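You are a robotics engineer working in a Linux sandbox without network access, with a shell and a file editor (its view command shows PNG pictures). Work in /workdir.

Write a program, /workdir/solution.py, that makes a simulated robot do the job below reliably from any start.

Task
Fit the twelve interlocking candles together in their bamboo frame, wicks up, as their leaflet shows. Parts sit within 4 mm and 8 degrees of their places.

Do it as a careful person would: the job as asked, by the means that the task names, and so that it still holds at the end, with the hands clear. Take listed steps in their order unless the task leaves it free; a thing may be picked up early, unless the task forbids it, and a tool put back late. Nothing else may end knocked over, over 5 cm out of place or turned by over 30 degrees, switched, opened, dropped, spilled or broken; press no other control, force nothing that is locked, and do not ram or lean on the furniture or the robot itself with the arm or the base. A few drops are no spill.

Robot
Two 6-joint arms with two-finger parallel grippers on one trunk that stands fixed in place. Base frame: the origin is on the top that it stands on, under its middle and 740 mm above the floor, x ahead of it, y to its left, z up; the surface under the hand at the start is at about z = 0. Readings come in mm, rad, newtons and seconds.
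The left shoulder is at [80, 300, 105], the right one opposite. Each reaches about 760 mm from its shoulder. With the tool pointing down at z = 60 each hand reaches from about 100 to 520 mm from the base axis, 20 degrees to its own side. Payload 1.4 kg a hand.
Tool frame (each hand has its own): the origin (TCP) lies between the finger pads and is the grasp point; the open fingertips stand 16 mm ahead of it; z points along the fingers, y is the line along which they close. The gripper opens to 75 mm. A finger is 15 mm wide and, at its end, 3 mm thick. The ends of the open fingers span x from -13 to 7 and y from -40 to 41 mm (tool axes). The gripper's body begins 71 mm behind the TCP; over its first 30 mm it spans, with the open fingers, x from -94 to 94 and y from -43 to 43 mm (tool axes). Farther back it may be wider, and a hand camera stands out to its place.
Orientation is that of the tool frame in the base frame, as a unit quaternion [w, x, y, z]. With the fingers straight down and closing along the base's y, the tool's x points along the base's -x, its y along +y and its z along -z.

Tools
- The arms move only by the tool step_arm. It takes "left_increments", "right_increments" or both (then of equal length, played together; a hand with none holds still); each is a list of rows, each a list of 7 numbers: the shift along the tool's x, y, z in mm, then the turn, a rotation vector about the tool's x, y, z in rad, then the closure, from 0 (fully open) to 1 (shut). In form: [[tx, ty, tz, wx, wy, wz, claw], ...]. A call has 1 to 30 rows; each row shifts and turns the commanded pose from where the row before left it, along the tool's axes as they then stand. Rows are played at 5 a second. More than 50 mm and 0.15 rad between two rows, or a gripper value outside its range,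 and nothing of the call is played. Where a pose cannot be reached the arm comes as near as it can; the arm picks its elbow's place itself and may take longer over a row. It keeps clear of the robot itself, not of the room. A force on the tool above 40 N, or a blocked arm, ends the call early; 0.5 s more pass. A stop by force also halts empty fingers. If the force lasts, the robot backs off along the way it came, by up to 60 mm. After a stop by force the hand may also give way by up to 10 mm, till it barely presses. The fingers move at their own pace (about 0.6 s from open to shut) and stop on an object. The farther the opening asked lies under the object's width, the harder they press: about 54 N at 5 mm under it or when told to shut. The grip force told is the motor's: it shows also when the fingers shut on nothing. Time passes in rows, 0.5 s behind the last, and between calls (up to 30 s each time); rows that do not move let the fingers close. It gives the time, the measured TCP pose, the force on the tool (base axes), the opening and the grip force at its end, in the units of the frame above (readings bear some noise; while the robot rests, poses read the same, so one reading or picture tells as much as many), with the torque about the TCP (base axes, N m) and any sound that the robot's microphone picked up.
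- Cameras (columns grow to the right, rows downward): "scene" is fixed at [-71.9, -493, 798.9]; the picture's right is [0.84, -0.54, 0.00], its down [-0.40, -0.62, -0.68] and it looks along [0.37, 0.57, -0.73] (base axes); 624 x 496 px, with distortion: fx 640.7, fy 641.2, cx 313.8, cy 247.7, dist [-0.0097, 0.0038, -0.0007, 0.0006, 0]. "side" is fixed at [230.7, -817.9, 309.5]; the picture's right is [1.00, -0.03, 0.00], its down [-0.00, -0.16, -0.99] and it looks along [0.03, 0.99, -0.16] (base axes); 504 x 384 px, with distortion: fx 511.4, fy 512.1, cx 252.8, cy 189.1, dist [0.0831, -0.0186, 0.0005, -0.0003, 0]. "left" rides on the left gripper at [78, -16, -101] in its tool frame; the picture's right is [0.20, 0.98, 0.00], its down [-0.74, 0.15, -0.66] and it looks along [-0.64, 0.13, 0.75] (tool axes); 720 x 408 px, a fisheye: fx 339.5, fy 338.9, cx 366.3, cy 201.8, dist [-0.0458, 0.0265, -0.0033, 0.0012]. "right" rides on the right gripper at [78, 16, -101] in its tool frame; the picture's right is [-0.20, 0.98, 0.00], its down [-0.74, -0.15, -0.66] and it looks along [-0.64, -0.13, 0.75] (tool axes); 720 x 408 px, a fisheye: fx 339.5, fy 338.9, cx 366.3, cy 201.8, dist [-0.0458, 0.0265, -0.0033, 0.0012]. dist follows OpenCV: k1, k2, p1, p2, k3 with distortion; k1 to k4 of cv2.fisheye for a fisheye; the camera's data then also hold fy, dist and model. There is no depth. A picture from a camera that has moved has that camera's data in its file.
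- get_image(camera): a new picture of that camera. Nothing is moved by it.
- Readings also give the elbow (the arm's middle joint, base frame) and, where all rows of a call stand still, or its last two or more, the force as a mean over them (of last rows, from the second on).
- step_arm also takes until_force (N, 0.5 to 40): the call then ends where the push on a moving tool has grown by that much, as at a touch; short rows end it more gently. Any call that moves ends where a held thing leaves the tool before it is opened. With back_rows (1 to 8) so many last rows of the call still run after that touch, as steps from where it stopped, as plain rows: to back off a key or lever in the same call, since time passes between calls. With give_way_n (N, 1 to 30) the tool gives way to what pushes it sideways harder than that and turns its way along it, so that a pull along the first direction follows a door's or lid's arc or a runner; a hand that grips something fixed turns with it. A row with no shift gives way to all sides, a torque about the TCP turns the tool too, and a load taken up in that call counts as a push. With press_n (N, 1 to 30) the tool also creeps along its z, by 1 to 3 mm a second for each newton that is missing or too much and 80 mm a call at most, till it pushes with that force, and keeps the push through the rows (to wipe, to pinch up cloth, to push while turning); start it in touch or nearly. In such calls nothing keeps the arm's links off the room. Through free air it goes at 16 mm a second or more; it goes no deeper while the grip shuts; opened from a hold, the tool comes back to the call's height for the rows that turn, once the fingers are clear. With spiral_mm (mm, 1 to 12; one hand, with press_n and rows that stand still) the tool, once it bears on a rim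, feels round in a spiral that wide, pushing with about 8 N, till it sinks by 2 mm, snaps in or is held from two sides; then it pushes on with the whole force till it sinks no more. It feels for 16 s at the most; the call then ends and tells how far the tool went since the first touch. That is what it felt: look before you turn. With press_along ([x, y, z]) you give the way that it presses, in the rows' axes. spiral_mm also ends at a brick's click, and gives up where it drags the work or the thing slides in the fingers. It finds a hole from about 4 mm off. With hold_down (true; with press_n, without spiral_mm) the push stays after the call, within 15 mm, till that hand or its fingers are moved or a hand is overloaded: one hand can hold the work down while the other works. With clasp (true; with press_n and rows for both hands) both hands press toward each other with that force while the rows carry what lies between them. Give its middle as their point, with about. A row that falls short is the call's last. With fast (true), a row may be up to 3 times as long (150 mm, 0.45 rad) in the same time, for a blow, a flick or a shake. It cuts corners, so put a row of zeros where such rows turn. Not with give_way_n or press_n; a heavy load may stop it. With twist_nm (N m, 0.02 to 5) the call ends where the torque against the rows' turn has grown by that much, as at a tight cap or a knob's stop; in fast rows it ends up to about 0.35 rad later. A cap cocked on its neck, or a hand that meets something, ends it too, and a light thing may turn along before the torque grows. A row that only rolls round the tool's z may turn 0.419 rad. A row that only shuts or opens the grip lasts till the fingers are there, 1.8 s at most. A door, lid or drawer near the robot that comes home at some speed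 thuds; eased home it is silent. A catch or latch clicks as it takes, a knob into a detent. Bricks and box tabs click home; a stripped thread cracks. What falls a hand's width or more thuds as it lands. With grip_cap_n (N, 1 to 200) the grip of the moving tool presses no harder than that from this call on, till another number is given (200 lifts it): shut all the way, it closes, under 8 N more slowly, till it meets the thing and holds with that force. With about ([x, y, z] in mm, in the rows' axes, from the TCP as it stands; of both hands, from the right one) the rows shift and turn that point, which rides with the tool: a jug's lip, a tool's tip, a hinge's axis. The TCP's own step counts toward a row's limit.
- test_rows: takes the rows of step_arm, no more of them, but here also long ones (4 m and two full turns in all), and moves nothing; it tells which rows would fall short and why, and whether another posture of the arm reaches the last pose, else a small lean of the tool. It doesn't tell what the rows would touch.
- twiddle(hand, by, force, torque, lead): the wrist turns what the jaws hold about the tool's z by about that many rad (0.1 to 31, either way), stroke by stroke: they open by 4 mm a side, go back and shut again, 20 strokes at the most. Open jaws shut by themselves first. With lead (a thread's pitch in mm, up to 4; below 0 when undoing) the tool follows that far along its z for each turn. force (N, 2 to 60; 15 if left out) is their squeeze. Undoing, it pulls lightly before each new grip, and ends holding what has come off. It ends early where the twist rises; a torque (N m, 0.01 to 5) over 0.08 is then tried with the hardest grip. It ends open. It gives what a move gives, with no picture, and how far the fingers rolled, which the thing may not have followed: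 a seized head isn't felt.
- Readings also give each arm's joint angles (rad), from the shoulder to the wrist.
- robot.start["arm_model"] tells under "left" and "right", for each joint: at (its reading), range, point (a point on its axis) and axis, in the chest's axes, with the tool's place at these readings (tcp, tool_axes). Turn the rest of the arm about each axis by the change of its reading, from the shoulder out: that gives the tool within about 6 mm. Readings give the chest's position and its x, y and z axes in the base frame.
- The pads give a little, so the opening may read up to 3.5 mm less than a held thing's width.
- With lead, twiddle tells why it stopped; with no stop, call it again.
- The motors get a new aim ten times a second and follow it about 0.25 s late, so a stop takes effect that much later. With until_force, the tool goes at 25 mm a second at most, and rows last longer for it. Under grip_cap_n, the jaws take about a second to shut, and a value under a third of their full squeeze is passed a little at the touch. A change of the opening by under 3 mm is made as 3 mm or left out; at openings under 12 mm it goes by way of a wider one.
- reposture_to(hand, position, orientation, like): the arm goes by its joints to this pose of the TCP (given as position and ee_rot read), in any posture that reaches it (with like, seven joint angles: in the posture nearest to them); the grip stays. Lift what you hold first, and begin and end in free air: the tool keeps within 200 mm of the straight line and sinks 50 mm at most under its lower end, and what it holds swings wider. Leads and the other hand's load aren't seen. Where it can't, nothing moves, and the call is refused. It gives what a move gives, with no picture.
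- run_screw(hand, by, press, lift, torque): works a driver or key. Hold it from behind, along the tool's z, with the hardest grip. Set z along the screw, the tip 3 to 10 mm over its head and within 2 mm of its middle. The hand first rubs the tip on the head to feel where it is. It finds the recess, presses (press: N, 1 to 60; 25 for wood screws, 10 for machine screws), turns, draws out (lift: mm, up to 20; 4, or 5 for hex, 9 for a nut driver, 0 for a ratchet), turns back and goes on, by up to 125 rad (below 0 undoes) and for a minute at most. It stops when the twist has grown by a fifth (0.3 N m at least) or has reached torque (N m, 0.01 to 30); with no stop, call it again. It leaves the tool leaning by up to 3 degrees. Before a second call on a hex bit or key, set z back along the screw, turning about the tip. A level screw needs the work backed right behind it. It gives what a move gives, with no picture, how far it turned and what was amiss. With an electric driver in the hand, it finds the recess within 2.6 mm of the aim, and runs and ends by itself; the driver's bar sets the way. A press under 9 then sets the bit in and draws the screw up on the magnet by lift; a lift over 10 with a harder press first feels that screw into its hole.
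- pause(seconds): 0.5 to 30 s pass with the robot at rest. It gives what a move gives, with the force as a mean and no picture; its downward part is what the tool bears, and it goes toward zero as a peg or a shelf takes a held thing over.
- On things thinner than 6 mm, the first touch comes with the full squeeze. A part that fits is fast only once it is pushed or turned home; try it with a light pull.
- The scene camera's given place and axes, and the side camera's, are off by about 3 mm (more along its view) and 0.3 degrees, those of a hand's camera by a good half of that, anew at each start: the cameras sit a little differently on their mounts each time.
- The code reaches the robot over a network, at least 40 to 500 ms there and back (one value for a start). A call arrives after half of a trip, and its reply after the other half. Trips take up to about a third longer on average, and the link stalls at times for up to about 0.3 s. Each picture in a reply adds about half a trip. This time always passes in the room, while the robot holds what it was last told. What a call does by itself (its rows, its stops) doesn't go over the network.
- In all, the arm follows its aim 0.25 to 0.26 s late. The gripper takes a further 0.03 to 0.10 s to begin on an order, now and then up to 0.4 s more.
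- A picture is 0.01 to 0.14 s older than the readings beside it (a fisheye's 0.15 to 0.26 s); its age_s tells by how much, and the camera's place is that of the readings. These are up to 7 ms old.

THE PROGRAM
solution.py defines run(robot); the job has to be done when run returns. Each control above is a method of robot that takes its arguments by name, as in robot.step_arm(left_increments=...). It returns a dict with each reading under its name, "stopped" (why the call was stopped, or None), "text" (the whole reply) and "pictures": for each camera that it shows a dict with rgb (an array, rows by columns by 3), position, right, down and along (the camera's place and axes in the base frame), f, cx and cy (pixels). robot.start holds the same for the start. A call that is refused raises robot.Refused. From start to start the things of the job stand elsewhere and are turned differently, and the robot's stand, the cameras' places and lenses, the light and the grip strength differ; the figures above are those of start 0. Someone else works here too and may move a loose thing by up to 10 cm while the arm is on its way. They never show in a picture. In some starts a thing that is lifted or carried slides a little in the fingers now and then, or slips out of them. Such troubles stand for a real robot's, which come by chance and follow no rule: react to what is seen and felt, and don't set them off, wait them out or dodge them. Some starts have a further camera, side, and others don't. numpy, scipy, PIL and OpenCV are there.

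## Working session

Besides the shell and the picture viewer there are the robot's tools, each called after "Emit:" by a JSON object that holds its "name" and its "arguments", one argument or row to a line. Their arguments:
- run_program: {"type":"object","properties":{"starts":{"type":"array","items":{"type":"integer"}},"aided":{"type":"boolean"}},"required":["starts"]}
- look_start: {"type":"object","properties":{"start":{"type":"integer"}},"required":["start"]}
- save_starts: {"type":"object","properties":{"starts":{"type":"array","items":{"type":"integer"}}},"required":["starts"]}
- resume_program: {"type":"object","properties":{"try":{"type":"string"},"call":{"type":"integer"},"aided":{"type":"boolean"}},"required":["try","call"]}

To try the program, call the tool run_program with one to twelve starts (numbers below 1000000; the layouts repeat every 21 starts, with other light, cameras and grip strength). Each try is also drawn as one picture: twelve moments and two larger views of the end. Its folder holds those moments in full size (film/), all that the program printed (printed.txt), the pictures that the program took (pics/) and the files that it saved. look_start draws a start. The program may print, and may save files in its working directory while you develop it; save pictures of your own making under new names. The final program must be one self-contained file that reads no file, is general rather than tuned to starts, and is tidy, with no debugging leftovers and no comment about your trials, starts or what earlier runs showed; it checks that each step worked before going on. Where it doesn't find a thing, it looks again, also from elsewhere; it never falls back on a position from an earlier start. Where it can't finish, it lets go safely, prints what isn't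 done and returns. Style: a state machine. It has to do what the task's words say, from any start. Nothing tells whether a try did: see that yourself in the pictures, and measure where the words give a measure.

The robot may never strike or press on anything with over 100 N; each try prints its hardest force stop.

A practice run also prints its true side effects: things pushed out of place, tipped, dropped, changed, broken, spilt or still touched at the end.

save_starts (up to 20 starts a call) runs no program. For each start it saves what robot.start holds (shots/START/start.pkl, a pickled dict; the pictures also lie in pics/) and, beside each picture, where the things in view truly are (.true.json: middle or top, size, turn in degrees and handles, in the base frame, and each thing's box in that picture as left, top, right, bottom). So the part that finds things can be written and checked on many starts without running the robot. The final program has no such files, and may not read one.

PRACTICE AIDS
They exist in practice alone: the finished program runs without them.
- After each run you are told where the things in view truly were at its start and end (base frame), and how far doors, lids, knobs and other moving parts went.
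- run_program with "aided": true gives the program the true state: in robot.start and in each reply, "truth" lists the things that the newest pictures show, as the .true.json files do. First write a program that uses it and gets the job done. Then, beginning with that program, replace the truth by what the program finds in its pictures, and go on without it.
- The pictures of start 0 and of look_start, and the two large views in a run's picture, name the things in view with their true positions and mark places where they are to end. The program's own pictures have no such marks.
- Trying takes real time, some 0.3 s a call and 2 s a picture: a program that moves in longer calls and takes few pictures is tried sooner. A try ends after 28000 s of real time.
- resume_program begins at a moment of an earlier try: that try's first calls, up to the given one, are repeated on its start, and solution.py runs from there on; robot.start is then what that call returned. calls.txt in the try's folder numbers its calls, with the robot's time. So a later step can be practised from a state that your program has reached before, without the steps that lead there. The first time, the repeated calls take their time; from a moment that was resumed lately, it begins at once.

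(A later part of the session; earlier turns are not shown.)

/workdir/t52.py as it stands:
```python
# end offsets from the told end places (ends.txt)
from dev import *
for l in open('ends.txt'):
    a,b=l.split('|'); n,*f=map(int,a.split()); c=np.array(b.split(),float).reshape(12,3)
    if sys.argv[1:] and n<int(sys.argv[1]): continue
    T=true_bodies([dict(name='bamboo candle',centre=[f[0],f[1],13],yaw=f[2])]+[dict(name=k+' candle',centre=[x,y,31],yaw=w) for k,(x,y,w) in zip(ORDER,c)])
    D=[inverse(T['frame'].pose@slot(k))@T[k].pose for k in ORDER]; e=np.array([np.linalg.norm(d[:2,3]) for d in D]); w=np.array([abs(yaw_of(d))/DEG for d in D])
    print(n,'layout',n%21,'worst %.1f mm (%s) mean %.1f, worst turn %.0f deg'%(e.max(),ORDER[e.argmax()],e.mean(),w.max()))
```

```bash
cd /workdir && export OMP_NUM_THREADS=1 OPENBLAS_NUM_THREADS=1 && grep -c '^119 ' ends.txt; grep -q '^119 ' ends.txt || cat >> ends.txt <<'E'
119 369 79 -26 | 338 127 -26 372 116 -26 397 98 -27 425 84 -27 320 102 -26 347 88 -26 382 66 -26 416 55 -26 311 72 -26 335 54 -26 368 39 -26 403 28 -26
120 311 157 172 | 355 120 171 319 119 172 289 128 171 258 132 172 365 149 172 335 152 172 294 164 172 257 163 172 364 179 171 335 188 171 298 194 172 261 194 172
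121 276 58 -179 | 323 29 -179 288 23 -179 258 27 -178 228 26 -178 328 59 -179 298 59 -179 257 63 -179 221 57 -179 322 89 -179 292 94 -179 257 94 -179 221 88 -179
122 324 84 -90 | 355 130 -91 359 95 -91 353 65 -91 354 34 -91 325 137 -92 324 106 -91 318 65 -91 324 29 -91 294 133 -90 288 101 -92 288 66 -91 293 30 -91
123 352 5 -174 | 404 -21 -174 369 -30 -174 337 -28 -174 307 -31 -175 405 9 -174 375 6 -174 333 7 -174 298 -2 -175 396 39 -174 366 41 -174 330 37 -174 295 29 -175
124 303 100 -96 | 339 145 -96 341 109 -96 332 79 -98 328 48 -97 310 153 -96 307 123 -96 297 83 -96 297 46 -98 278 152 -96 270 122 -96 266 86 -96 267 50 -96
125 395 76 66 | 347 44 66 357 80 66 374 105 66 385 133 66 372 27 66 385 55 66 406 91 66 415 126 66 402 19 66 420 45 66 434 78 65 444 113 65
E
python3 t52.py 119; cmp solution.py v/final_v2.py && echo same
```

```text
0
119 layout 14 worst 2.1 mm (brown) mean 1.4, worst turn 1 deg
120 layout 15 worst 2.4 mm (brown) mean 1.3, worst turn 1 deg
121 layout 16 worst 2.5 mm (yellow) mean 1.3, worst turn 1 deg
122 layout 17 worst 2.9 mm (yellow) mean 1.3, worst turn 2 deg
123 layout 18 worst 2.1 mm (blue) mean 1.2, worst turn 1 deg
124 layout 19 worst 1.6 mm (pink) mean 0.8, worst turn 2 deg
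125 layout 20 worst 2.1 mm (orange) mean 1.0, worst turn 1 deg
same
```

View /workdir/runs/029_start122/film.png

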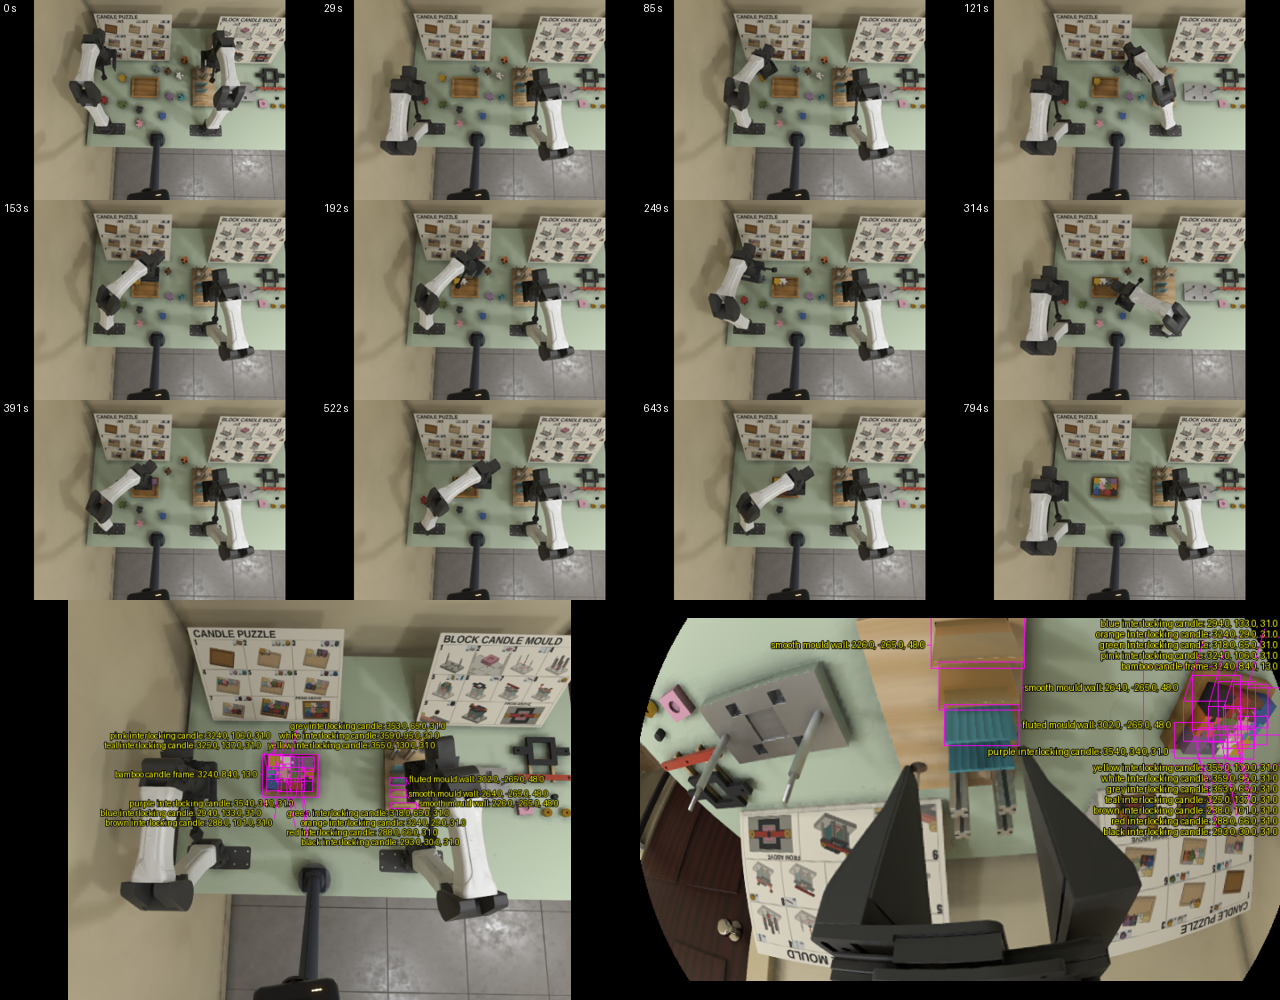

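Emit:
{"name": "run_program", "arguments": {
  "starts": [126,127,128,129,130,131,132]
}}

```text
start 126: the program ran to its end; ended at 568 s after 288 calls; force stops 0; side effects: none; picture: runs/030_start126/film.png
truly, at the start (base frame, mm): bamboo candle frame middle [321.0, -19.0, 13.0], turned 92.0 degrees; yellow interlocking candle middle [455.0, 35.0, 17.0], turned 72.0 degrees; white interlocking candle middle [400.0, -164.0, 17.0], turned -145.0 degrees; grey interlocking candle middle [235.0, 124.0, 17.0], turned 155.0 degrees; purple interlocking candle middle [120.0, -115.0, 17.0], turned -160.0 degrees; teal interlocking candle middle [190.0, -85.0, 17.0], turned -178.0 degrees; pink interlocking candle middle [342.0, 191.0, 17.0], turned 176.0 degrees; green interlocking candle middle [452.0, 352.0, 17.0], turned -173.0 degrees; orange interlocking candle middle [486.0, -48.0, 17.0], turned 144.0 degrees; blue interlocking candle middle [183.0, 22.0, 17.0], turned 71.0 degrees; brown interlocking candle middle [485.0, 204.0, 17.0], turned -13.0 degrees; red interlocking candle middle [200.0, 231.0, 17.0], turned -45.0 degrees; black interlocking candle middle [230.0, 348.0, 17.0], turned 120.0 degrees; corner post middle [390.0, -290.0, 55.0], turned -90.0 degrees; corner post middle [440.0, -290.0, 55.0], turned -90.0 degrees; corner post middle [390.0, -240.0, 55.0], turned -90.0 degrees
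truly, at the end (base frame, mm): bamboo candle frame middle [321.0, -19.0, 13.0], turned 92.0 degrees; yellow interlocking candle middle [293.0, -69.0, 31.0], turned 93.0 degrees; white interlocking candle middle [286.0, -34.0, 31.0], turned 92.0 degrees; grey interlocking candle middle [289.0, -4.0, 31.0], turned 93.0 degrees; purple interlocking candle middle [288.0, 27.0, 31.0], turned 92.0 degrees; teal interlocking candle middle [324.0, -73.0, 31.0], turned 92.0 degrees; pink interlocking candle middle [322.0, -43.0, 31.0], turned 93.0 degrees; green interlocking candle middle [324.0, -2.0, 31.0], turned 93.0 degrees; orange interlocking candle middle [318.0, 33.0, 31.0], turned 92.0 degrees; blue interlocking candle middle [354.0, -66.0, 31.0], turned 92.0 degrees; brown interlocking candle middle [357.0, -36.0, 31.0], turned 92.0 degrees; red interlocking candle middle [355.0, -1.0, 31.0], turned 92.0 degrees; black interlocking candle middle [348.0, 34.0, 31.0], turned 92.0 degrees; smooth mould wall middle [226.0, -265.0, 48.0], turned -90.0 degrees; smooth mould wall middle [264.0, -265.0, 48.0], turned -90.0 degrees; fluted mould wall middle [302.0, -265.0, 48.0], turned -90.0 degrees
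All twelve candles stand in the frame.

start 127: the program ran to its end; ended at 601 s after 290 calls; force stops 0; side effects: none; picture: runs/030_start127/film.png
truly, at the start (base frame, mm): bamboo candle frame middle [378.0, 168.0, 13.0], turned -37.0 degrees; yellow interlocking candle middle [178.0, 349.0, 17.0], turned -130.0 degrees; white interlocking candle middle [437.0, -34.0, 17.0], turned 9.0 degrees; grey interlocking candle middle [495.0, 408.0, 17.0], turned 89.0 degrees; purple interlocking candle middle [146.0, 147.0, 17.0], turned 120.0 degrees; teal interlocking candle middle [259.0, 15.0, 17.0], turned -106.0 degrees; pink interlocking candle middle [416.0, 377.0, 17.0], turned -14.0 degrees; green interlocking candle middle [283.0, 337.0, 17.0], turned -41.0 degrees; orange interlocking candle middle [231.0, 237.0, 17.0], turned -8.0 degrees; blue interlocking candle middle [10.0, 92.0, 17.0], turned -177.0 degrees; brown interlocking candle middle [326.0, -10.0, 17.0], turned -99.0 degrees; red interlocking candle middle [174.0, 248.0, 17.0], turned -98.0 degrees; black interlocking candle middle [351.0, 425.0, 17.0], turned 1.0 degrees; wick pin middle [415.0, -242.0, 64.0], turned 90.0 degrees; corner post middle [390.0, -190.0, 55.0], turned -90.0 degrees; corner post middle [440.0, -190.0, 55.0], turned -90.0 degrees
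truly, at the end (base frame, mm): bamboo candle frame middle [378.0, 168.0, 13.0], turned -37.0 degrees; yellow interlocking candle middle [357.0, 220.0, 31.0], turned -37.0 degrees; white interlocking candle middle [388.0, 203.0, 31.0], turned -38.0 degrees; grey interlocking candle middle [410.0, 180.0, 31.0], turned -37.0 degrees; purple interlocking candle middle [434.0, 162.0, 31.0], turned -37.0 degrees; teal interlocking candle middle [334.0, 199.0, 31.0], turned -38.0 degrees; pink interlocking candle middle [359.0, 181.0, 31.0], turned -38.0 degrees; green interlocking candle middle [388.0, 152.0, 31.0], turned -37.0 degrees; orange interlocking candle middle [420.0, 135.0, 31.0], turned -37.0 degrees; blue interlocking candle middle [320.0, 172.0, 31.0], turned -38.0 degrees; brown interlocking candle middle [341.0, 149.0, 31.0], turned -37.0 degrees; red interlocking candle middle [370.0, 128.0, 31.0], turned -37.0 degrees; black interlocking candle middle [401.0, 111.0, 31.0], turned -37.0 degrees; smooth mould wall middle [226.0, -165.0, 48.0], turned -90.0 degrees; smooth mould wall middle [264.0, -165.0, 48.0], turned -90.0 degrees; fluted mould wall middle [302.0, -165.0, 48.0], turned -90.0 degrees
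All twelve candles stand in the frame.

start 128: the program ran to its end; ended at 718 s after 349 calls; force stops 0; side effects: none; picture: runs/030_start128/film.png
truly, at the start (base frame, mm): bamboo candle frame middle [331.0, 105.0, 13.0], turned -92.0 degrees; yellow interlocking candle middle [148.0, 39.0, 17.0], turned -40.0 degrees; white interlocking candle middle [482.0, -111.0, 17.0], turned -46.0 degrees; grey interlocking candle middle [433.0, 341.0, 17.0], turned 63.0 degrees; purple interlocking candle middle [268.0, -24.0, 17.0], turned -169.0 degrees; teal interlocking candle middle [389.0, -77.0, 17.0], turned 154.0 degrees; pink interlocking candle middle [129.0, 140.0, 17.0], turned -79.0 degrees; green interlocking candle middle [449.0, 87.0, 17.0], turned -109.0 degrees; orange interlocking candle middle [563.0, -184.0, 17.0], turned 46.0 degrees; blue interlocking candle middle [144.0, -147.0, 17.0], turned -170.0 degrees; brown interlocking candle middle [380.0, -144.0, 17.0], turned 168.0 degrees; red interlocking candle middle [422.0, 242.0, 17.0], turned 26.0 degrees; black interlocking candle middle [240.0, 287.0, 17.0], turned 173.0 degrees; corner post middle [390.0, -290.0, 55.0], turned -90.0 degrees; corner post middle [440.0, -290.0, 55.0], turned -90.0 degrees; corner post middle [390.0, -240.0, 55.0], turned -90.0 degrees
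truly, at the end (base frame, mm): bamboo candle frame middle [331.0, 105.0, 13.0], turned -92.0 degrees; yellow interlocking candle middle [364.0, 152.0, 31.0], turned -92.0 degrees; white interlocking candle middle [368.0, 115.0, 31.0], turned -92.0 degrees; grey interlocking candle middle [362.0, 85.0, 31.0], turned -93.0 degrees; purple interlocking candle middle [360.0, 55.0, 31.0], turned -93.0 degrees; teal interlocking candle middle [334.0, 158.0, 31.0], turned -92.0 degrees; pink interlocking candle middle [333.0, 127.0, 31.0], turned -93.0 degrees; green interlocking candle middle [326.0, 86.0, 31.0], turned -93.0 degrees; orange interlocking candle middle [329.0, 51.0, 31.0], turned -92.0 degrees; blue interlocking candle middle [304.0, 154.0, 31.0], turned -93.0 degrees; brown interlocking candle middle [297.0, 124.0, 31.0], turned -93.0 degrees; red interlocking candle middle [294.0, 89.0, 31.0], turned -93.0 degrees; black interlocking candle middle [298.0, 52.0, 31.0], turned -92.0 degrees; smooth mould wall middle [226.0, -265.0, 48.0], turned -90.0 degrees; smooth mould wall middle [264.0, -265.0, 48.0], turned -90.0 degrees; fluted mould wall middle [302.0, -265.0, 48.0], turned -90.0 degrees
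All twelve candles stand in the frame.

start 129: the program ran to its end; ended at 682 s after 321 calls; force stops 0; side effects: none; picture: runs/030_start129/film.png
truly, at the start (base frame, mm): bamboo candle frame middle [226.0, 46.0, 13.0], turned 180.0 degrees; yellow interlocking candle middle [206.0, 275.0, 17.0], turned -94.0 degrees; white interlocking candle middle [235.0, -87.0, 17.0], turned -40.0 degrees; grey interlocking candle middle [448.0, 136.0, 17.0], turned 119.0 degrees; purple interlocking candle middle [244.0, 182.0, 17.0], turned 129.0 degrees; teal interlocking candle middle [72.0, -96.0, 17.0], turned 44.0 degrees; pink interlocking candle middle [357.0, 272.0, 17.0], turned 85.0 degrees; green interlocking candle middle [513.0, 351.0, 17.0], turned 23.0 degrees; orange interlocking candle middle [351.0, 108.0, 17.0], turned 75.0 degrees; blue interlocking candle middle [410.0, -93.0, 17.0], turned -8.0 degrees; brown interlocking candle middle [319.0, -160.0, 17.0], turned 29.0 degrees; red interlocking candle middle [310.0, 400.0, 17.0], turned 160.0 degrees; black interlocking candle middle [364.0, 16.0, 17.0], turned 8.0 degrees; corner post middle [390.0, -290.0, 55.0], turned -90.0 degrees; corner post middle [440.0, -290.0, 55.0], turned -90.0 degrees; corner post middle [390.0, -240.0, 55.0], turned -90.0 degrees
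truly, at the end (base frame, mm): bamboo candle frame middle [226.0, 46.0, 13.0], turned 180.0 degrees; yellow interlocking candle middle [274.0, 15.0, 31.0], turned 180.0 degrees; white interlocking candle middle [239.0, 9.0, 31.0], turned 180.0 degrees; grey interlocking candle middle [208.0, 14.0, 31.0], turned 180.0 degrees; purple interlocking candle middle [177.0, 15.0, 31.0], turned -180.0 degrees; teal interlocking candle middle [280.0, 45.0, 31.0], turned -180.0 degrees; pink interlocking candle middle [249.0, 45.0, 31.0], turned -180.0 degrees; green interlocking candle middle [208.0, 51.0, 31.0], turned 180.0 degrees; orange interlocking candle middle [172.0, 45.0, 31.0], turned -180.0 degrees; blue interlocking candle middle [274.0, 75.0, 31.0], turned 180.0 degrees; brown interlocking candle middle [244.0, 80.0, 31.0], turned 179.0 degrees; red interlocking candle middle [208.0, 81.0, 31.0], turned 180.0 degrees; black interlocking candle middle [172.0, 75.0, 31.0], turned -180.0 degrees; smooth mould wall middle [226.0, -265.0, 48.0], turned -90.0 degrees; smooth mould wall middle [264.0, -265.0, 48.0], turned -90.0 degrees; fluted mould wall middle [302.0, -265.0, 48.0], turned -90.0 degrees
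All twelve candles stand in the frame.

start 130: the program ran to its end; ended at 676 s after 298 calls; force stops 0; side effects: none; picture: runs/030_start130/film.png
truly, at the start (base frame, mm): bamboo candle frame middle [355.0, 209.0, 13.0], turned -96.0 degrees; yellow interlocking candle middle [225.0, 106.0, 17.0], turned 97.0 degrees; white interlocking candle middle [392.0, -55.0, 17.0], turned -129.0 degrees; grey interlocking candle middle [303.0, 451.0, 17.0], turned -6.0 degrees; purple interlocking candle middle [305.0, 58.0, 17.0], turned -150.0 degrees; teal interlocking candle middle [391.0, 46.0, 17.0], turned 111.0 degrees; pink interlocking candle middle [151.0, 236.0, 17.0], turned -121.0 degrees; green interlocking candle middle [186.0, 439.0, 17.0], turned 171.0 degrees; orange interlocking candle middle [214.0, -2.0, 17.0], turned -119.0 degrees; blue interlocking candle middle [70.0, 112.0, 17.0], turned 55.0 degrees; brown interlocking candle middle [148.0, 125.0, 17.0], turned -105.0 degrees; red interlocking candle middle [295.0, 357.0, 17.0], turned 114.0 degrees; black interlocking candle middle [450.0, 358.0, 17.0], turned 166.0 degrees; wick pin middle [415.0, -242.0, 64.0], turned 90.0 degrees; corner post middle [390.0, -190.0, 55.0], turned -90.0 degrees; corner post middle [440.0, -190.0, 55.0], turned -90.0 degrees
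truly, at the end (base frame, mm): bamboo candle frame middle [355.0, 209.0, 13.0], turned -96.0 degrees; yellow interlocking candle middle [389.0, 252.0, 31.0], turned -95.0 degrees; white interlocking candle middle [391.0, 217.0, 31.0], turned -96.0 degrees; grey interlocking candle middle [383.0, 187.0, 31.0], turned -97.0 degrees; purple interlocking candle middle [379.0, 157.0, 31.0], turned -96.0 degrees; teal interlocking candle middle [359.0, 261.0, 31.0], turned -96.0 degrees; pink interlocking candle middle [357.0, 231.0, 31.0], turned -96.0 degrees; green interlocking candle middle [347.0, 191.0, 31.0], turned -96.0 degrees; orange interlocking candle middle [349.0, 155.0, 31.0], turned -96.0 degrees; blue interlocking candle middle [329.0, 259.0, 31.0], turned -96.0 degrees; brown interlocking candle middle [320.0, 230.0, 31.0], turned -96.0 degrees; red interlocking candle middle [317.0, 194.0, 31.0], turned -96.0 degrees; black interlocking candle middle [319.0, 158.0, 31.0], turned -96.0 degrees; smooth mould wall middle [226.0, -165.0, 48.0], turned -90.0 degrees; smooth mould wall middle [264.0, -165.0, 48.0], turned -90.0 degrees; fluted mould wall middle [302.0, -165.0, 48.0], turned -90.0 degrees
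All twelve candles stand in the frame.

start 131: the program ran to its end; ended at 718 s after 315 calls; force stops 0; side effects: none; picture: runs/030_start131/film.png
truly, at the start (base frame, mm): bamboo candle frame middle [329.0, 231.0, 13.0], turned -97.0 degrees; yellow interlocking candle middle [202.0, 62.0, 17.0], turned -60.0 degrees; white interlocking candle middle [397.0, -54.0, 17.0], turned -162.0 degrees; grey interlocking candle middle [235.0, 379.0, 17.0], turned 168.0 degrees; purple interlocking candle middle [330.0, 60.0, 17.0], turned -149.0 degrees; teal interlocking candle middle [447.0, 103.0, 17.0], turned -53.0 degrees; pink interlocking candle middle [497.0, 436.0, 17.0], turned 1.0 degrees; green interlocking candle middle [116.0, 125.0, 17.0], turned 103.0 degrees; orange interlocking candle middle [199.0, 211.0, 17.0], turned -162.0 degrees; blue interlocking candle middle [114.0, 23.0, 17.0], turned -25.0 degrees; brown interlocking candle middle [444.0, 283.0, 17.0], turned -87.0 degrees; red interlocking candle middle [322.0, 466.0, 17.0], turned -93.0 degrees; black interlocking candle middle [186.0, 464.0, 17.0], turned -1.0 degrees; wick pin middle [415.0, -242.0, 64.0], turned 90.0 degrees; corner post middle [390.0, -190.0, 55.0], turned -90.0 degrees; corner post middle [440.0, -190.0, 55.0], turned -90.0 degrees
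truly, at the end (base frame, mm): bamboo candle frame middle [329.0, 232.0, 13.0], turned -97.0 degrees; yellow interlocking candle middle [366.0, 276.0, 31.0], turned -97.0 degrees; white interlocking candle middle [367.0, 239.0, 31.0], turned -97.0 degrees; grey interlocking candle middle [357.0, 210.0, 31.0], turned -98.0 degrees; purple interlocking candle middle [353.0, 180.0, 31.0], turned -97.0 degrees; teal interlocking candle middle [336.0, 285.0, 31.0], turned -97.0 degrees; pink interlocking candle middle [333.0, 255.0, 31.0], turned -98.0 degrees; green interlocking candle middle [322.0, 214.0, 31.0], turned -97.0 degrees; orange interlocking candle middle [322.0, 177.0, 31.0], turned -97.0 degrees; blue interlocking candle middle [304.0, 284.0, 31.0], turned -97.0 degrees; brown interlocking candle middle [296.0, 254.0, 31.0], turned -97.0 degrees; red interlocking candle middle [292.0, 218.0, 31.0], turned -98.0 degrees; black interlocking candle middle [292.0, 182.0, 31.0], turned -98.0 degrees; smooth mould wall middle [226.0, -165.0, 48.0], turned -90.0 degrees; smooth mould wall middle [264.0, -165.0, 48.0], turned -90.0 degrees; fluted mould wall middle [302.0, -165.0, 48.0], turned -90.0 degrees
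All twelve candles stand in the frame.

start 132: the program ran to its end; ended at 679 s after 326 calls; force stops 0; side effects: none; picture: runs/030_start132/film.png
truly, at the start (base frame, mm): bamboo candle frame middle [414.0, 91.0, 13.0], turned -81.0 degrees; yellow interlocking candle middle [261.0, -21.0, 17.0], turned -179.0 degrees; white interlocking candle middle [271.0, 118.0, 17.0], turned -15.0 degrees; grey interlocking candle middle [194.0, 97.0, 17.0], turned 52.0 degrees; purple interlocking candle middle [354.0, -61.0, 17.0], turned -53.0 degrees; teal interlocking candle middle [157.0, -22.0, 17.0], turned 173.0 degrees; pink interlocking candle middle [353.0, 252.0, 17.0], turned 68.0 degrees; green interlocking candle middle [439.0, 376.0, 17.0], turned 122.0 degrees; orange interlocking candle middle [472.0, -71.0, 17.0], turned 90.0 degrees; blue interlocking candle middle [235.0, -116.0, 17.0], turned 132.0 degrees; brown interlocking candle middle [291.0, 47.0, 17.0], turned 152.0 degrees; red interlocking candle middle [210.0, 327.0, 17.0], turned -17.0 degrees; black interlocking candle middle [443.0, 266.0, 17.0], turned -28.0 degrees; corner post middle [390.0, -290.0, 55.0], turned -90.0 degrees; corner post middle [440.0, -290.0, 55.0], turned -90.0 degrees; corner post middle [390.0, -240.0, 55.0], turned -90.0 degrees
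truly, at the end (base frame, mm): bamboo candle frame middle [414.0, 91.0, 13.0], turned -81.0 degrees; yellow interlocking candle middle [436.0, 142.0, 31.0], turned -80.0 degrees; white interlocking candle middle [448.0, 107.0, 31.0], turned -81.0 degrees; grey interlocking candle middle [447.0, 77.0, 31.0], turned -81.0 degrees; purple interlocking candle middle [451.0, 47.0, 31.0], turned -81.0 degrees; teal interlocking candle middle [406.0, 142.0, 31.0], turned -80.0 degrees; pink interlocking candle middle [411.0, 112.0, 31.0], turned -81.0 degrees; green interlocking candle middle [411.0, 71.0, 31.0], turned -81.0 degrees; orange interlocking candle middle [422.0, 37.0, 31.0], turned -81.0 degrees; blue interlocking candle middle [376.0, 132.0, 31.0], turned -81.0 degrees; brown interlocking candle middle [376.0, 102.0, 31.0], turned -81.0 degrees; red interlocking candle middle [381.0, 67.0, 31.0], turned -82.0 degrees; black interlocking candle middle [392.0, 32.0, 31.0], turned -81.0 degrees; smooth mould wall middle [226.0, -265.0, 48.0], turned -90.0 degrees; smooth mould wall middle [264.0, -265.0, 48.0], turned -90.0 degrees; fluted mould wall middle [302.0, -265.0, 48.0], turned -90.0 degrees
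All twelve candles stand in the frame.
```

```bash
cd /workdir && export OMP_NUM_THREADS=1 OPENBLAS_NUM_THREADS=1 && grep -q '^126 ' ends.txt || cat >> ends.txt <<'E'
126 321 -19 92 | 293 -69 93 286 -34 92 289 -4 93 288 27 92 324 -73 92 322 -43 93 324 -2 93 318 33 92 354 -66 92 357 -36 92 355 -1 92 348 34 92
127 378 168 -37 | 357 220 -37 388 203 -38 410 180 -37 434 162 -37 334 199 -38 359 181 -38 388 152 -37 420 135 -37 320 172 -38 341 149 -37 370 128 -37 401 111 -37
128 331 105 -92 | 364 152 -92 368 115 -92 362 85 -93 360 55 -93 334 158 -92 333 127 -93 326 86 -93 329 51 -92 304 154 -93 297 124 -93 294 89 -93 298 52 -92
129 226 46 180 | 274 15 180 239 9 180 208 14 180 177 15 -180 280 45 -180 249 45 -180 208 51 180 172 45 -180 274 75 180 244 80 179 208 81 180 172 75 -180
130 355 209 -96 | 389 252 -95 391 217 -96 383 187 -97 379 157 -96 359 261 -96 357 231 -96 347 191 -96 349 155 -96 329 259 -96 320 230 -96 317 194 -96 319 158 -96
131 329 232 -97 | 366 276 -97 367 239 -97 357 210 -98 353 180 -97 336 285 -97 333 255 -98 322 214 -97 322 177 -97 304 284 -97 296 254 -97 292 218 -98 292 182 -98
132 414 91 -81 | 436 142 -80 448 107 -81 447 77 -81 451 47 -81 406 142 -80 411 112 -81 411 71 -81 422 37 -81 376 132 -81 376 102 -81 381 67 -82 392 32 -81
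E
python3 t52.py 126
```

```text
126 layout 0 worst 2.8 mm (black) mean 1.5, worst turn 1 deg
127 layout 1 worst 2.0 mm (yellow) mean 1.5, worst turn 1 deg
128 layout 2 worst 2.3 mm (blue) mean 1.1, worst turn 1 deg
129 layout 3 worst 2.0 mm (brown) mean 1.1, worst turn 1 deg
130 layout 4 worst 2.8 mm (yellow) mean 1.4, worst turn 1 deg
131 layout 5 worst 1.5 mm (white) mean 0.8, worst turn 1 deg
132 layout 6 worst 2.4 mm (teal) mean 1.5, worst turn 1 deg
```

Emit:
{"name": "run_program", "arguments": {
  "starts": [133,134,135,136,137,138,139]
}}

```text
start 133: the program ran to its end; ended at 665 s after 324 calls; force stops 0; side effects: none; picture: runs/031_start133/film.png
truly, at the start (base frame, mm): bamboo candle frame middle [386.0, -1.0, 13.0], turned 174.0 degrees; yellow interlocking candle middle [205.0, 313.0, 17.0], turned 153.0 degrees; white interlocking candle middle [247.0, -48.0, 17.0], turned 89.0 degrees; grey interlocking candle middle [307.0, 358.0, 17.0], turned -169.0 degrees; purple interlocking candle middle [280.0, 243.0, 17.0], turned -92.0 degrees; teal interlocking candle middle [145.0, -108.0, 17.0], turned -154.0 degrees; pink interlocking candle middle [351.0, 186.0, 17.0], turned 98.0 degrees; green interlocking candle middle [398.0, 337.0, 17.0], turned 33.0 degrees; orange interlocking candle middle [173.0, 222.0, 17.0], turned -72.0 degrees; blue interlocking candle middle [257.0, -147.0, 17.0], turned -92.0 degrees; brown interlocking candle middle [95.0, 83.0, 17.0], turned -10.0 degrees; red interlocking candle middle [178.0, 79.0, 17.0], turned 35.0 degrees; black interlocking candle middle [380.0, 259.0, 17.0], turned -158.0 degrees; corner post middle [390.0, -290.0, 55.0], turned -90.0 degrees; corner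 post middle [440.0, -290.0, 55.0], turned -90.0 degrees; corner post middle [390.0, -240.0, 55.0], turned -90.0 degrees
truly, at the end (base frame, mm): bamboo candle frame middle [386.0, -1.0, 13.0], turned 174.0 degrees; yellow interlocking candle middle [430.0, -37.0, 31.0], turned 172.0 degrees; white interlocking candle middle [394.0, -38.0, 31.0], turned 173.0 degrees; grey interlocking candle middle [365.0, -29.0, 31.0], turned 173.0 degrees; purple interlocking candle middle [334.0, -26.0, 31.0], turned 174.0 degrees; teal interlocking candle middle [439.0, -7.0, 31.0], turned 173.0 degrees; pink interlocking candle middle [408.0, -4.0, 31.0], turned 173.0 degrees; green interlocking candle middle [368.0, 6.0, 31.0], turned 173.0 degrees; orange interlocking candle middle [332.0, 4.0, 31.0], turned 174.0 degrees; blue interlocking candle middle [437.0, 24.0, 31.0], turned 173.0 degrees; brown interlocking candle middle [408.0, 32.0, 31.0], turned 173.0 degrees; red interlocking candle middle [372.0, 36.0, 31.0], turned 173.0 degrees; black interlocking candle middle [336.0, 36.0, 31.0], turned 172.0 degrees; smooth mould wall middle [226.0, -265.0, 48.0], turned -90.0 degrees; smooth mould wall middle [264.0, -265.0, 48.0], turned -90.0 degrees; fluted mould wall middle [302.0, -265.0, 48.0], turned -90.0 degrees
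A step ended early: Stopped('left hand out of reach, approached as far as the arm can')
All twelve candles stand in the frame.

start 134: the program ran to its end; ended at 693 s after 308 calls; force stops 0; side effects: none; picture: runs/031_start134/film.png
truly, at the start (base frame, mm): bamboo candle frame middle [409.0, 78.0, 13.0], turned -80.0 degrees; yellow interlocking candle middle [151.0, 329.0, 17.0], turned 66.0 degrees; white interlocking candle middle [447.0, -92.0, 17.0], turned -32.0 degrees; grey interlocking candle middle [415.0, 218.0, 17.0], turned -92.0 degrees; purple interlocking candle middle [232.0, -45.0, 17.0], turned -71.0 degrees; teal interlocking candle middle [297.0, -113.0, 17.0], turned -84.0 degrees; pink interlocking candle middle [145.0, 115.0, 17.0], turned 174.0 degrees; green interlocking candle middle [326.0, 355.0, 17.0], turned -148.0 degrees; orange interlocking candle middle [281.0, 136.0, 17.0], turned -115.0 degrees; blue interlocking candle middle [256.0, 56.0, 17.0], turned -57.0 degrees; brown interlocking candle middle [138.0, -141.0, 17.0], turned 54.0 degrees; red interlocking candle middle [342.0, 218.0, 17.0], turned -22.0 degrees; black interlocking candle middle [250.0, 233.0, 17.0], turned 85.0 degrees; corner post middle [390.0, -290.0, 55.0], turned -90.0 degrees; corner post middle [440.0, -290.0, 55.0], turned -90.0 degrees; corner post middle [390.0, -240.0, 55.0], turned -90.0 degrees
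truly, at the end (base frame, mm): bamboo candle frame middle [409.0, 78.0, 13.0], turned -80.0 degrees; yellow interlocking candle middle [431.0, 130.0, 31.0], turned -81.0 degrees; white interlocking candle middle [441.0, 95.0, 31.0], turned -81.0 degrees; grey interlocking candle middle [441.0, 64.0, 31.0], turned -81.0 degrees; purple interlocking candle middle [446.0, 34.0, 31.0], turned -80.0 degrees; teal interlocking candle middle [399.0, 130.0, 31.0], turned -80.0 degrees; pink interlocking candle middle [404.0, 100.0, 31.0], turned -81.0 degrees; green interlocking candle middle [406.0, 59.0, 31.0], turned -81.0 degrees; orange interlocking candle middle [417.0, 25.0, 31.0], turned -80.0 degrees; blue interlocking candle middle [370.0, 120.0, 31.0], turned -81.0 degrees; brown interlocking candle middle [370.0, 89.0, 31.0], turned -80.0 degrees; red interlocking candle middle [376.0, 54.0, 31.0], turned -80.0 degrees; black interlocking candle middle [387.0, 20.0, 31.0], turned -80.0 degrees; smooth mould wall middle [226.0, -265.0, 48.0], turned -90.0 degrees; smooth mould wall middle [264.0, -265.0, 48.0], turned -90.0 degrees; fluted mould wall middle [302.0, -265.0, 48.0], turned -90.0 degrees
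All twelve candles stand in the frame.

start 135: the program ran to its end; ended at 614 s after 280 calls; force stops 0; side effects: none; picture: runs/031_start135/film.png
truly, at the start (base frame, mm): bamboo candle frame middle [295.0, 115.0, 13.0], turned -80.0 degrees; yellow interlocking candle middle [358.0, 279.0, 17.0], turned 94.0 degrees; white interlocking candle middle [558.0, -74.0, 17.0], turned -113.0 degrees; grey interlocking candle middle [477.0, 66.0, 17.0], turned 10.0 degrees; purple interlocking candle middle [224.0, -105.0, 17.0], turned -112.0 degrees; teal interlocking candle middle [315.0, -104.0, 17.0], turned -99.0 degrees; pink interlocking candle middle [255.0, 342.0, 17.0], turned -11.0 degrees; green interlocking candle middle [421.0, 360.0, 17.0], turned 1.0 degrees; orange interlocking candle middle [132.0, -49.0, 17.0], turned -64.0 degrees; blue interlocking candle middle [131.0, 46.0, 17.0], turned 13.0 degrees; brown interlocking candle middle [450.0, -4.0, 17.0], turned 25.0 degrees; red interlocking candle middle [254.0, 251.0, 17.0], turned 2.0 degrees; black interlocking candle middle [357.0, 447.0, 17.0], turned -23.0 degrees; corner post middle [390.0, -240.0, 55.0], turned -90.0 degrees; wick pin middle [415.0, -292.0, 64.0], turned 90.0 degrees; corner post middle [440.0, -240.0, 55.0], turned -90.0 degrees
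truly, at the end (base frame, mm): bamboo candle frame middle [295.0, 115.0, 13.0], turned -80.0 degrees; yellow interlocking candle middle [317.0, 168.0, 31.0], turned -78.0 degrees; white interlocking candle middle [329.0, 133.0, 31.0], turned -80.0 degrees; grey interlocking candle middle [329.0, 102.0, 31.0], turned -81.0 degrees; purple interlocking candle middle [334.0, 72.0, 31.0], turned -80.0 degrees; teal interlocking candle middle [286.0, 167.0, 31.0], turned -78.0 degrees; pink interlocking candle middle [292.0, 138.0, 31.0], turned -79.0 degrees; green interlocking candle middle [294.0, 96.0, 31.0], turned -81.0 degrees; orange interlocking candle middle [304.0, 62.0, 31.0], turned -80.0 degrees; blue interlocking candle middle [257.0, 157.0, 31.0], turned -80.0 degrees; brown interlocking candle middle [258.0, 126.0, 31.0], turned -80.0 degrees; red interlocking candle middle [264.0, 91.0, 31.0], turned -80.0 degrees; black interlocking candle middle [275.0, 57.0, 31.0], turned -80.0 degrees; smooth mould wall middle [226.0, -215.0, 48.0], turned -90.0 degrees; smooth mould wall middle [264.0, -215.0, 48.0], turned -90.0 degrees; fluted mould wall middle [302.0, -215.0, 48.0], turned -90.0 degrees
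All twelve candles stand in the frame.

start 136: the program ran to its end; ended at 609 s after 294 calls; force stops 0; side effects: none; picture: runs/031_start136/film.png
truly, at the start (base frame, mm): bamboo candle frame middle [332.0, 106.0, 13.0], turned -87.0 degrees; yellow interlocking candle middle [342.0, 242.0, 17.0], turned 1.0 degrees; white interlocking candle middle [479.0, 25.0, 17.0], turned 72.0 degrees; grey interlocking candle middle [342.0, 328.0, 17.0], turned 10.0 degrees; purple interlocking candle middle [177.0, -127.0, 17.0], turned -153.0 degrees; teal interlocking candle middle [346.0, -33.0, 17.0], turned 146.0 degrees; pink interlocking candle middle [267.0, 310.0, 17.0], turned 39.0 degrees; green interlocking candle middle [464.0, 173.0, 17.0], turned 44.0 degrees; orange interlocking candle middle [189.0, 175.0, 17.0], turned -88.0 degrees; blue interlocking candle middle [356.0, -106.0, 17.0], turned 0.0 degrees; brown interlocking candle middle [222.0, 94.0, 17.0], turned 111.0 degrees; red interlocking candle middle [506.0, 380.0, 17.0], turned 163.0 degrees; black interlocking candle middle [128.0, -21.0, 17.0], turned -161.0 degrees; corner post middle [390.0, -290.0, 55.0], turned -90.0 degrees; corner post middle [440.0, -290.0, 55.0], turned -90.0 degrees; corner post middle [390.0, -240.0, 55.0], turned -90.0 degrees
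truly, at the end (base frame, mm): bamboo candle frame middle [332.0, 106.0, 13.0], turned -87.0 degrees; yellow interlocking candle middle [359.0, 156.0, 31.0], turned -87.0 degrees; white interlocking candle middle [367.0, 121.0, 31.0], turned -86.0 degrees; grey interlocking candle middle [364.0, 90.0, 31.0], turned -86.0 degrees; purple interlocking candle middle [366.0, 60.0, 31.0], turned -88.0 degrees; teal interlocking candle middle [329.0, 160.0, 31.0], turned -87.0 degrees; pink interlocking candle middle [331.0, 129.0, 31.0], turned -87.0 degrees; green interlocking candle middle [328.0, 88.0, 31.0], turned -87.0 degrees; orange interlocking candle middle [334.0, 53.0, 31.0], turned -87.0 degrees; blue interlocking candle middle [299.0, 153.0, 31.0], turned -87.0 degrees; brown interlocking candle middle [295.0, 123.0, 31.0], turned -88.0 degrees; red interlocking candle middle [297.0, 88.0, 31.0], turned -87.0 degrees; black interlocking candle middle [304.0, 52.0, 31.0], turned -87.0 degrees; smooth mould wall middle [226.0, -265.0, 48.0], turned -90.0 degrees; smooth mould wall middle [264.0, -265.0, 48.0], turned -90.0 degrees; fluted mould wall middle [302.0, -265.0, 48.0], turned -90.0 degrees
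All twelve candles stand in the frame.

start 137: the program ran to its end; ended at 892 s after 359 calls; force stops 0; side effects: none; picture: runs/031_start137/film.png
truly, at the start (base frame, mm): bamboo candle frame middle [211.0, 153.0, 13.0], turned -85.0 degrees; yellow interlocking candle middle [410.0, 407.0, 17.0], turned -46.0 degrees; white interlocking candle middle [423.0, -44.0, 17.0], turned -1.0 degrees; grey interlocking candle middle [401.0, 129.0, 17.0], turned 124.0 degrees; purple interlocking candle middle [89.0, -47.0, 17.0], turned 177.0 degrees; teal interlocking candle middle [352.0, 59.0, 17.0], turned -67.0 degrees; pink interlocking candle middle [151.0, 390.0, 17.0], turned -137.0 degrees; green interlocking candle middle [277.0, 358.0, 17.0], turned 17.0 degrees; orange interlocking candle middle [245.0, 1.0, 17.0], turned 118.0 degrees; blue interlocking candle middle [220.0, -75.0, 17.0], turned 85.0 degrees; brown interlocking candle middle [371.0, -105.0, 17.0], turned 39.0 degrees; red interlocking candle middle [47.0, 109.0, 17.0], turned -95.0 degrees; black interlocking candle middle [416.0, 225.0, 17.0], turned 23.0 degrees; corner post middle [390.0, -240.0, 55.0], turned -90.0 degrees; wick pin middle [365.0, -292.0, 64.0], turned 90.0 degrees; corner post middle [340.0, -240.0, 55.0], turned -90.0 degrees
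truly, at the end (base frame, mm): bamboo candle frame middle [211.0, 153.0, 13.0], turned -85.0 degrees; yellow interlocking candle middle [236.0, 204.0, 31.0], turned -85.0 degrees; white interlocking candle middle [245.0, 168.0, 31.0], turned -84.0 degrees; grey interlocking candle middle [243.0, 137.0, 31.0], turned -85.0 degrees; purple interlocking candle middle [246.0, 107.0, 31.0], turned -86.0 degrees; teal interlocking candle middle [205.0, 206.0, 31.0], turned -85.0 degrees; pink interlocking candle middle [209.0, 175.0, 31.0], turned -85.0 degrees; green interlocking candle middle [208.0, 134.0, 31.0], turned -85.0 degrees; orange interlocking candle middle [216.0, 99.0, 31.0], turned -86.0 degrees; blue interlocking candle middle [176.0, 198.0, 31.0], turned -85.0 degrees; brown interlocking candle middle [174.0, 167.0, 31.0], turned -85.0 degrees; red interlocking candle middle [178.0, 132.0, 31.0], turned -85.0 degrees; black interlocking candle middle [185.0, 97.0, 31.0], turned -86.0 degrees; smooth mould wall middle [214.0, -215.0, 48.0], turned -90.0 degrees; fluted mould wall middle [252.0, -215.0, 48.0], turned -90.0 degrees; smooth mould wall middle [176.0, -215.0, 48.0], turned -90.0 degrees
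All twelve candles stand in the frame.

start 138: the program ran to its end; ended at 686 s after 344 calls; force stops 0; side effects: none; picture: runs/031_start138/film.png
truly, at the start (base frame, mm): bamboo candle frame middle [320.0, 90.0, 13.0], turned -90.0 degrees; yellow interlocking candle middle [331.0, 343.0, 17.0], turned -164.0 degrees; white interlocking candle middle [179.0, 106.0, 17.0], turned -131.0 degrees; grey interlocking candle middle [444.0, 296.0, 17.0], turned 24.0 degrees; purple interlocking candle middle [350.0, 222.0, 17.0], turned 112.0 degrees; teal interlocking candle middle [438.0, -31.0, 17.0], turned -13.0 degrees; pink interlocking candle middle [233.0, 221.0, 17.0], turned 108.0 degrees; green interlocking candle middle [497.0, 390.0, 17.0], turned 8.0 degrees; orange interlocking candle middle [136.0, -34.0, 17.0], turned -175.0 degrees; blue interlocking candle middle [322.0, -96.0, 17.0], turned -118.0 degrees; brown interlocking candle middle [472.0, 137.0, 17.0], turned 24.0 degrees; red interlocking candle middle [303.0, 409.0, 17.0], turned 2.0 degrees; black interlocking candle middle [222.0, 363.0, 17.0], turned 26.0 degrees; corner post middle [390.0, -290.0, 55.0], turned -90.0 degrees; corner post middle [440.0, -290.0, 55.0], turned -90.0 degrees; corner post middle [390.0, -240.0, 55.0], turned -90.0 degrees
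truly, at the end (base frame, mm): bamboo candle frame middle [320.0, 90.0, 13.0], turned -90.0 degrees; yellow interlocking candle middle [350.0, 137.0, 31.0], turned -91.0 degrees; white interlocking candle middle [356.0, 101.0, 31.0], turned -91.0 degrees; grey interlocking candle middle [351.0, 71.0, 31.0], turned -91.0 degrees; purple interlocking candle middle [352.0, 41.0, 31.0], turned -90.0 degrees; teal interlocking candle middle [320.0, 142.0, 31.0], turned -90.0 degrees; pink interlocking candle middle [320.0, 112.0, 31.0], turned -90.0 degrees; green interlocking candle middle [315.0, 72.0, 31.0], turned -89.0 degrees; orange interlocking candle middle [321.0, 36.0, 31.0], turned -90.0 degrees; blue interlocking candle middle [290.0, 138.0, 31.0], turned -91.0 degrees; brown interlocking candle middle [284.0, 108.0, 31.0], turned -91.0 degrees; red interlocking candle middle [284.0, 72.0, 31.0], turned -88.0 degrees; black interlocking candle middle [290.0, 36.0, 31.0], turned -89.0 degrees; smooth mould wall middle [226.0, -265.0, 48.0], turned -90.0 degrees; smooth mould wall middle [264.0, -265.0, 48.0], turned -90.0 degrees; fluted mould wall middle [302.0, -265.0, 48.0], turned -90.0 degrees
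All twelve candles stand in the frame.

start 139: the program ran to its end; ended at 1012 s after 465 calls; force stops 0; side effects: none; picture: runs/031_start139/film.png
truly, at the start (base frame, mm): bamboo candle frame middle [343.0, 86.0, 13.0], turned -91.0 degrees; yellow interlocking candle middle [158.0, 296.0, 17.0], turned 2.0 degrees; white interlocking candle middle [476.0, -1.0, 17.0], turned 76.0 degrees; grey interlocking candle middle [519.0, 296.0, 17.0], turned -83.0 degrees; purple interlocking candle middle [124.0, -134.0, 17.0], turned -9.0 degrees; teal interlocking candle middle [245.0, -171.0, 17.0], turned -103.0 degrees; pink interlocking candle middle [296.0, 222.0, 17.0], turned 75.0 degrees; green interlocking candle middle [285.0, 403.0, 17.0], turned -23.0 degrees; orange interlocking candle middle [344.0, -55.0, 17.0], turned 47.0 degrees; blue interlocking candle middle [325.0, -127.0, 17.0], turned 66.0 degrees; brown interlocking candle middle [460.0, 117.0, 17.0], turned -127.0 degrees; red interlocking candle middle [147.0, -6.0, 17.0], turned -100.0 degrees; black interlocking candle middle [556.0, 363.0, 17.0], turned 123.0 degrees; corner post middle [390.0, -290.0, 55.0], turned -90.0 degrees; corner post middle [440.0, -290.0, 55.0], turned -90.0 degrees; corner post middle [390.0, -240.0, 55.0], turned -90.0 degrees
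truly, at the end (base frame, mm): bamboo candle frame middle [343.0, 86.0, 13.0], turned -91.0 degrees; yellow interlocking candle middle [376.0, 132.0, 31.0], turned -92.0 degrees; white interlocking candle middle [380.0, 96.0, 31.0], turned -93.0 degrees; grey interlocking candle middle [373.0, 66.0, 31.0], turned -92.0 degrees; purple interlocking candle middle [372.0, 36.0, 31.0], turned -92.0 degrees; teal interlocking candle middle [346.0, 140.0, 31.0], turned -93.0 degrees; pink interlocking candle middle [345.0, 107.0, 31.0], turned -92.0 degrees; green interlocking candle middle [338.0, 67.0, 31.0], turned -92.0 degrees; orange interlocking candle middle [342.0, 31.0, 31.0], turned -92.0 degrees; blue interlocking candle middle [315.0, 136.0, 31.0], turned -91.0 degrees; brown interlocking candle middle [308.0, 105.0, 31.0], turned -95.0 degrees; red interlocking candle middle [306.0, 68.0, 31.0], turned -92.0 degrees; black interlocking candle middle [311.0, 33.0, 31.0], turned -92.0 degrees; smooth mould wall middle [226.0, -265.0, 48.0], turned -90.0 degrees; smooth mould wall middle [264.0, -265.0, 48.0], turned -90.0 degrees; fluted mould wall middle [302.0, -265.0, 48.0], turned -90.0 degrees
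All twelve candles stand in the frame.
```

```bash
cd /workdir && export OMP_NUM_THREADS=1 OPENBLAS_NUM_THREADS=1 && grep -q '^133 ' ends.txt || cat >> ends.txt <<'E'
133 386 -1 174 | 430 -37 172 394 -38 173 365 -29 173 334 -26 174 439 -7 173 408 -4 173 368 6 173 332 4 174 437 24 173 408 32 173 372 36 173 336 36 172
134 409 78 -80 | 431 130 -81 441 95 -81 441 64 -81 446 34 -80 399 130 -80 404 100 -81 406 59 -81 417 25 -80 370 120 -81 370 89 -80 376 54 -80 387 20 -80
135 295 115 -80 | 317 168 -78 329 133 -80 329 102 -81 334 72 -80 286 167 -78 292 138 -79 294 96 -81 304 62 -80 257 157 -80 258 126 -80 264 91 -80 275 57 -80
136 332 106 -87 | 359 156 -87 367 121 -86 364 90 -86 366 60 -88 329 160 -87 331 129 -87 328 88 -87 334 53 -87 299 153 -87 295 123 -88 297 88 -87 304 52 -87
137 211 153 -85 | 236 204 -85 245 168 -84 243 137 -85 246 107 -86 205 206 -85 209 175 -85 208 134 -85 216 99 -86 176 198 -85 174 167 -85 178 132 -85 185 97 -86
138 320 90 -90 | 350 137 -91 356 101 -91 351 71 -91 352 41 -90 320 142 -90 320 112 -90 315 72 -89 321 36 -90 290 138 -91 284 108 -91 284 72 -88 290 36 -89
139 343 86 -91 | 376 132 -92 380 96 -93 373 66 -92 372 36 -92 346 140 -93 345 107 -92 338 67 -92 342 31 -92 315 136 -91 308 105 -95 306 68 -92 311 33 -92
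E
python3 t52.py 119; cmp solution.py v/final_v2.py && echo same; grep -nE "open\(|truth|pickle|np\.load|imwrite|\.save\(|^import|^from" solution.py; for d in runs/029_* runs/030_* runs/031_*; do echo "$d: $(grep -v 'All twelve' $d/printed.txt | tr '\n' '|' | cut -c1-200)"; done; sed -n 1,45p solution.py
```

```text
119 layout 14 worst 2.1 mm (brown) mean 1.4, worst turn 1 deg
120 layout 15 worst 2.4 mm (brown) mean 1.3, worst turn 1 deg
121 layout 16 worst 2.5 mm (yellow) mean 1.3, worst turn 1 deg
122 layout 17 worst 2.9 mm (yellow) mean 1.3, worst turn 2 deg
123 layout 18 worst 2.1 mm (blue) mean 1.2, worst turn 1 deg
124 layout 19 worst 1.6 mm (pink) mean 0.8, worst turn 2 deg
125 layout 20 worst 2.1 mm (orange) mean 1.0, worst turn 1 deg
126 layout 0 worst 2.8 mm (black) mean 1.5, worst turn 1 deg
127 layout 1 worst 2.0 mm (yellow) mean 1.5, worst turn 1 deg
128 layout 2 worst 2.3 mm (blue) mean 1.1, worst turn 1 deg
129 layout 3 worst 2.0 mm (brown) mean 1.1, worst turn 1 deg
130 layout 4 worst 2.8 mm (yellow) mean 1.4, worst turn 1 deg
131 layout 5 worst 1.5 mm (white) mean 0.8, worst turn 1 deg
132 layout 6 worst 2.4 mm (teal) mean 1.5, worst turn 1 deg
133 layout 7 worst 1.6 mm (yellow) mean 0.9, worst turn 2 deg
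134 layout 8 worst 2.2 mm (grey) mean 1.4, worst turn 1 deg
135 layout 9 worst 1.6 mm (brown) mean 1.0, worst turn 2 deg
136 layout 10 worst 1.9 mm (red) mean 0.8, worst turn 1 deg
137 layout 11 worst 1.5 mm (teal) mean 0.9, worst turn 1 deg
138 layout 12 worst 2.0 mm (teal) mean 1.0, worst turn 2 deg
139 layout 13 worst 2.7 mm (yellow) mean 1.6, worst turn 4 deg
same
7:import collections
8:import contextlib
9:import copy
10:import functools
11:import itertools
12:import math
14:import cv2
15:import numpy as np
16:from scipy import ndimage
17:from scipy.linalg import block_diag
runs/029_start119: 
runs/029_start120: 
runs/029_start121: A step ended early: Stopped('stopped in row 4 (left hand): the held thing left the tool; the commanded pose is now the measured one')|The green candle has slipped out of the hand.|
runs/029_start122: A step ended early: Stopped('stopped in row 5 (left hand): the held thing left the tool; the commanded pose is now the measured one')|The grey candle has slipped out of the hand.|
runs/029_start123: 
runs/029_start124: 
runs/029_start125: 
runs/030_start126: 
runs/030_start127: 
runs/030_start128: 
runs/030_start129: 
runs/030_start130: 
runs/030_start131: 
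runs/030_start132: 
runs/031_start133: A step ended early: Stopped('left hand out of reach, approached as far as the arm can')|
runs/031_start134: 
runs/031_start135: 
runs/031_start136: 
runs/031_start137: 
runs/031_start138: 
runs/031_start139: 
"""Fits twelve interlocking candles into their bamboo frame, in the leaflet's order.

Lengths are in mm and angles in rad. A pose is a 4 x 4 matrix. The joints' readings are only
good to some degrees, so every fine move is steered by fitting the known outlines of the
frame and the candles to the pictures of the hand cameras.
"""
import collections
import contextlib
import copy
import functools
import itertools
import math

import cv2
import numpy as np
from scipy import ndimage
from scipy.linalg import block_diag

DEG = math.pi / 180
UP = np.array([0.0, 0.0, 1.0])


# ---------------------------------------------------------------- poses

def rotation(vector):
    return cv2.Rodrigues(np.asarray(vector, float))[0]


def rotation_vector(matrix):
    skew = np.array([matrix[2, 1] - matrix[1, 2], matrix[0, 2] - matrix[2, 0], matrix[1, 0] - matrix[0, 1]]) / 2
    sine, cosine = np.linalg.norm(skew), (np.trace(matrix) - 1) / 2
    if cosine < -0.99:
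        return cv2.Rodrigues(np.ascontiguousarray(matrix))[0].ravel()
    return skew * (math.atan2(sine, cosine) / sine if sine > 1e-9 else 1.0)


def pose(position=(0, 0, 0), axes=None):
    result = np.eye(4)
    result[:3, 3] = position
    if axes is not None:
        u, _, vt = np.linalg.svd(axes)
        result[:3, :3] = u @ vt
    return result
```

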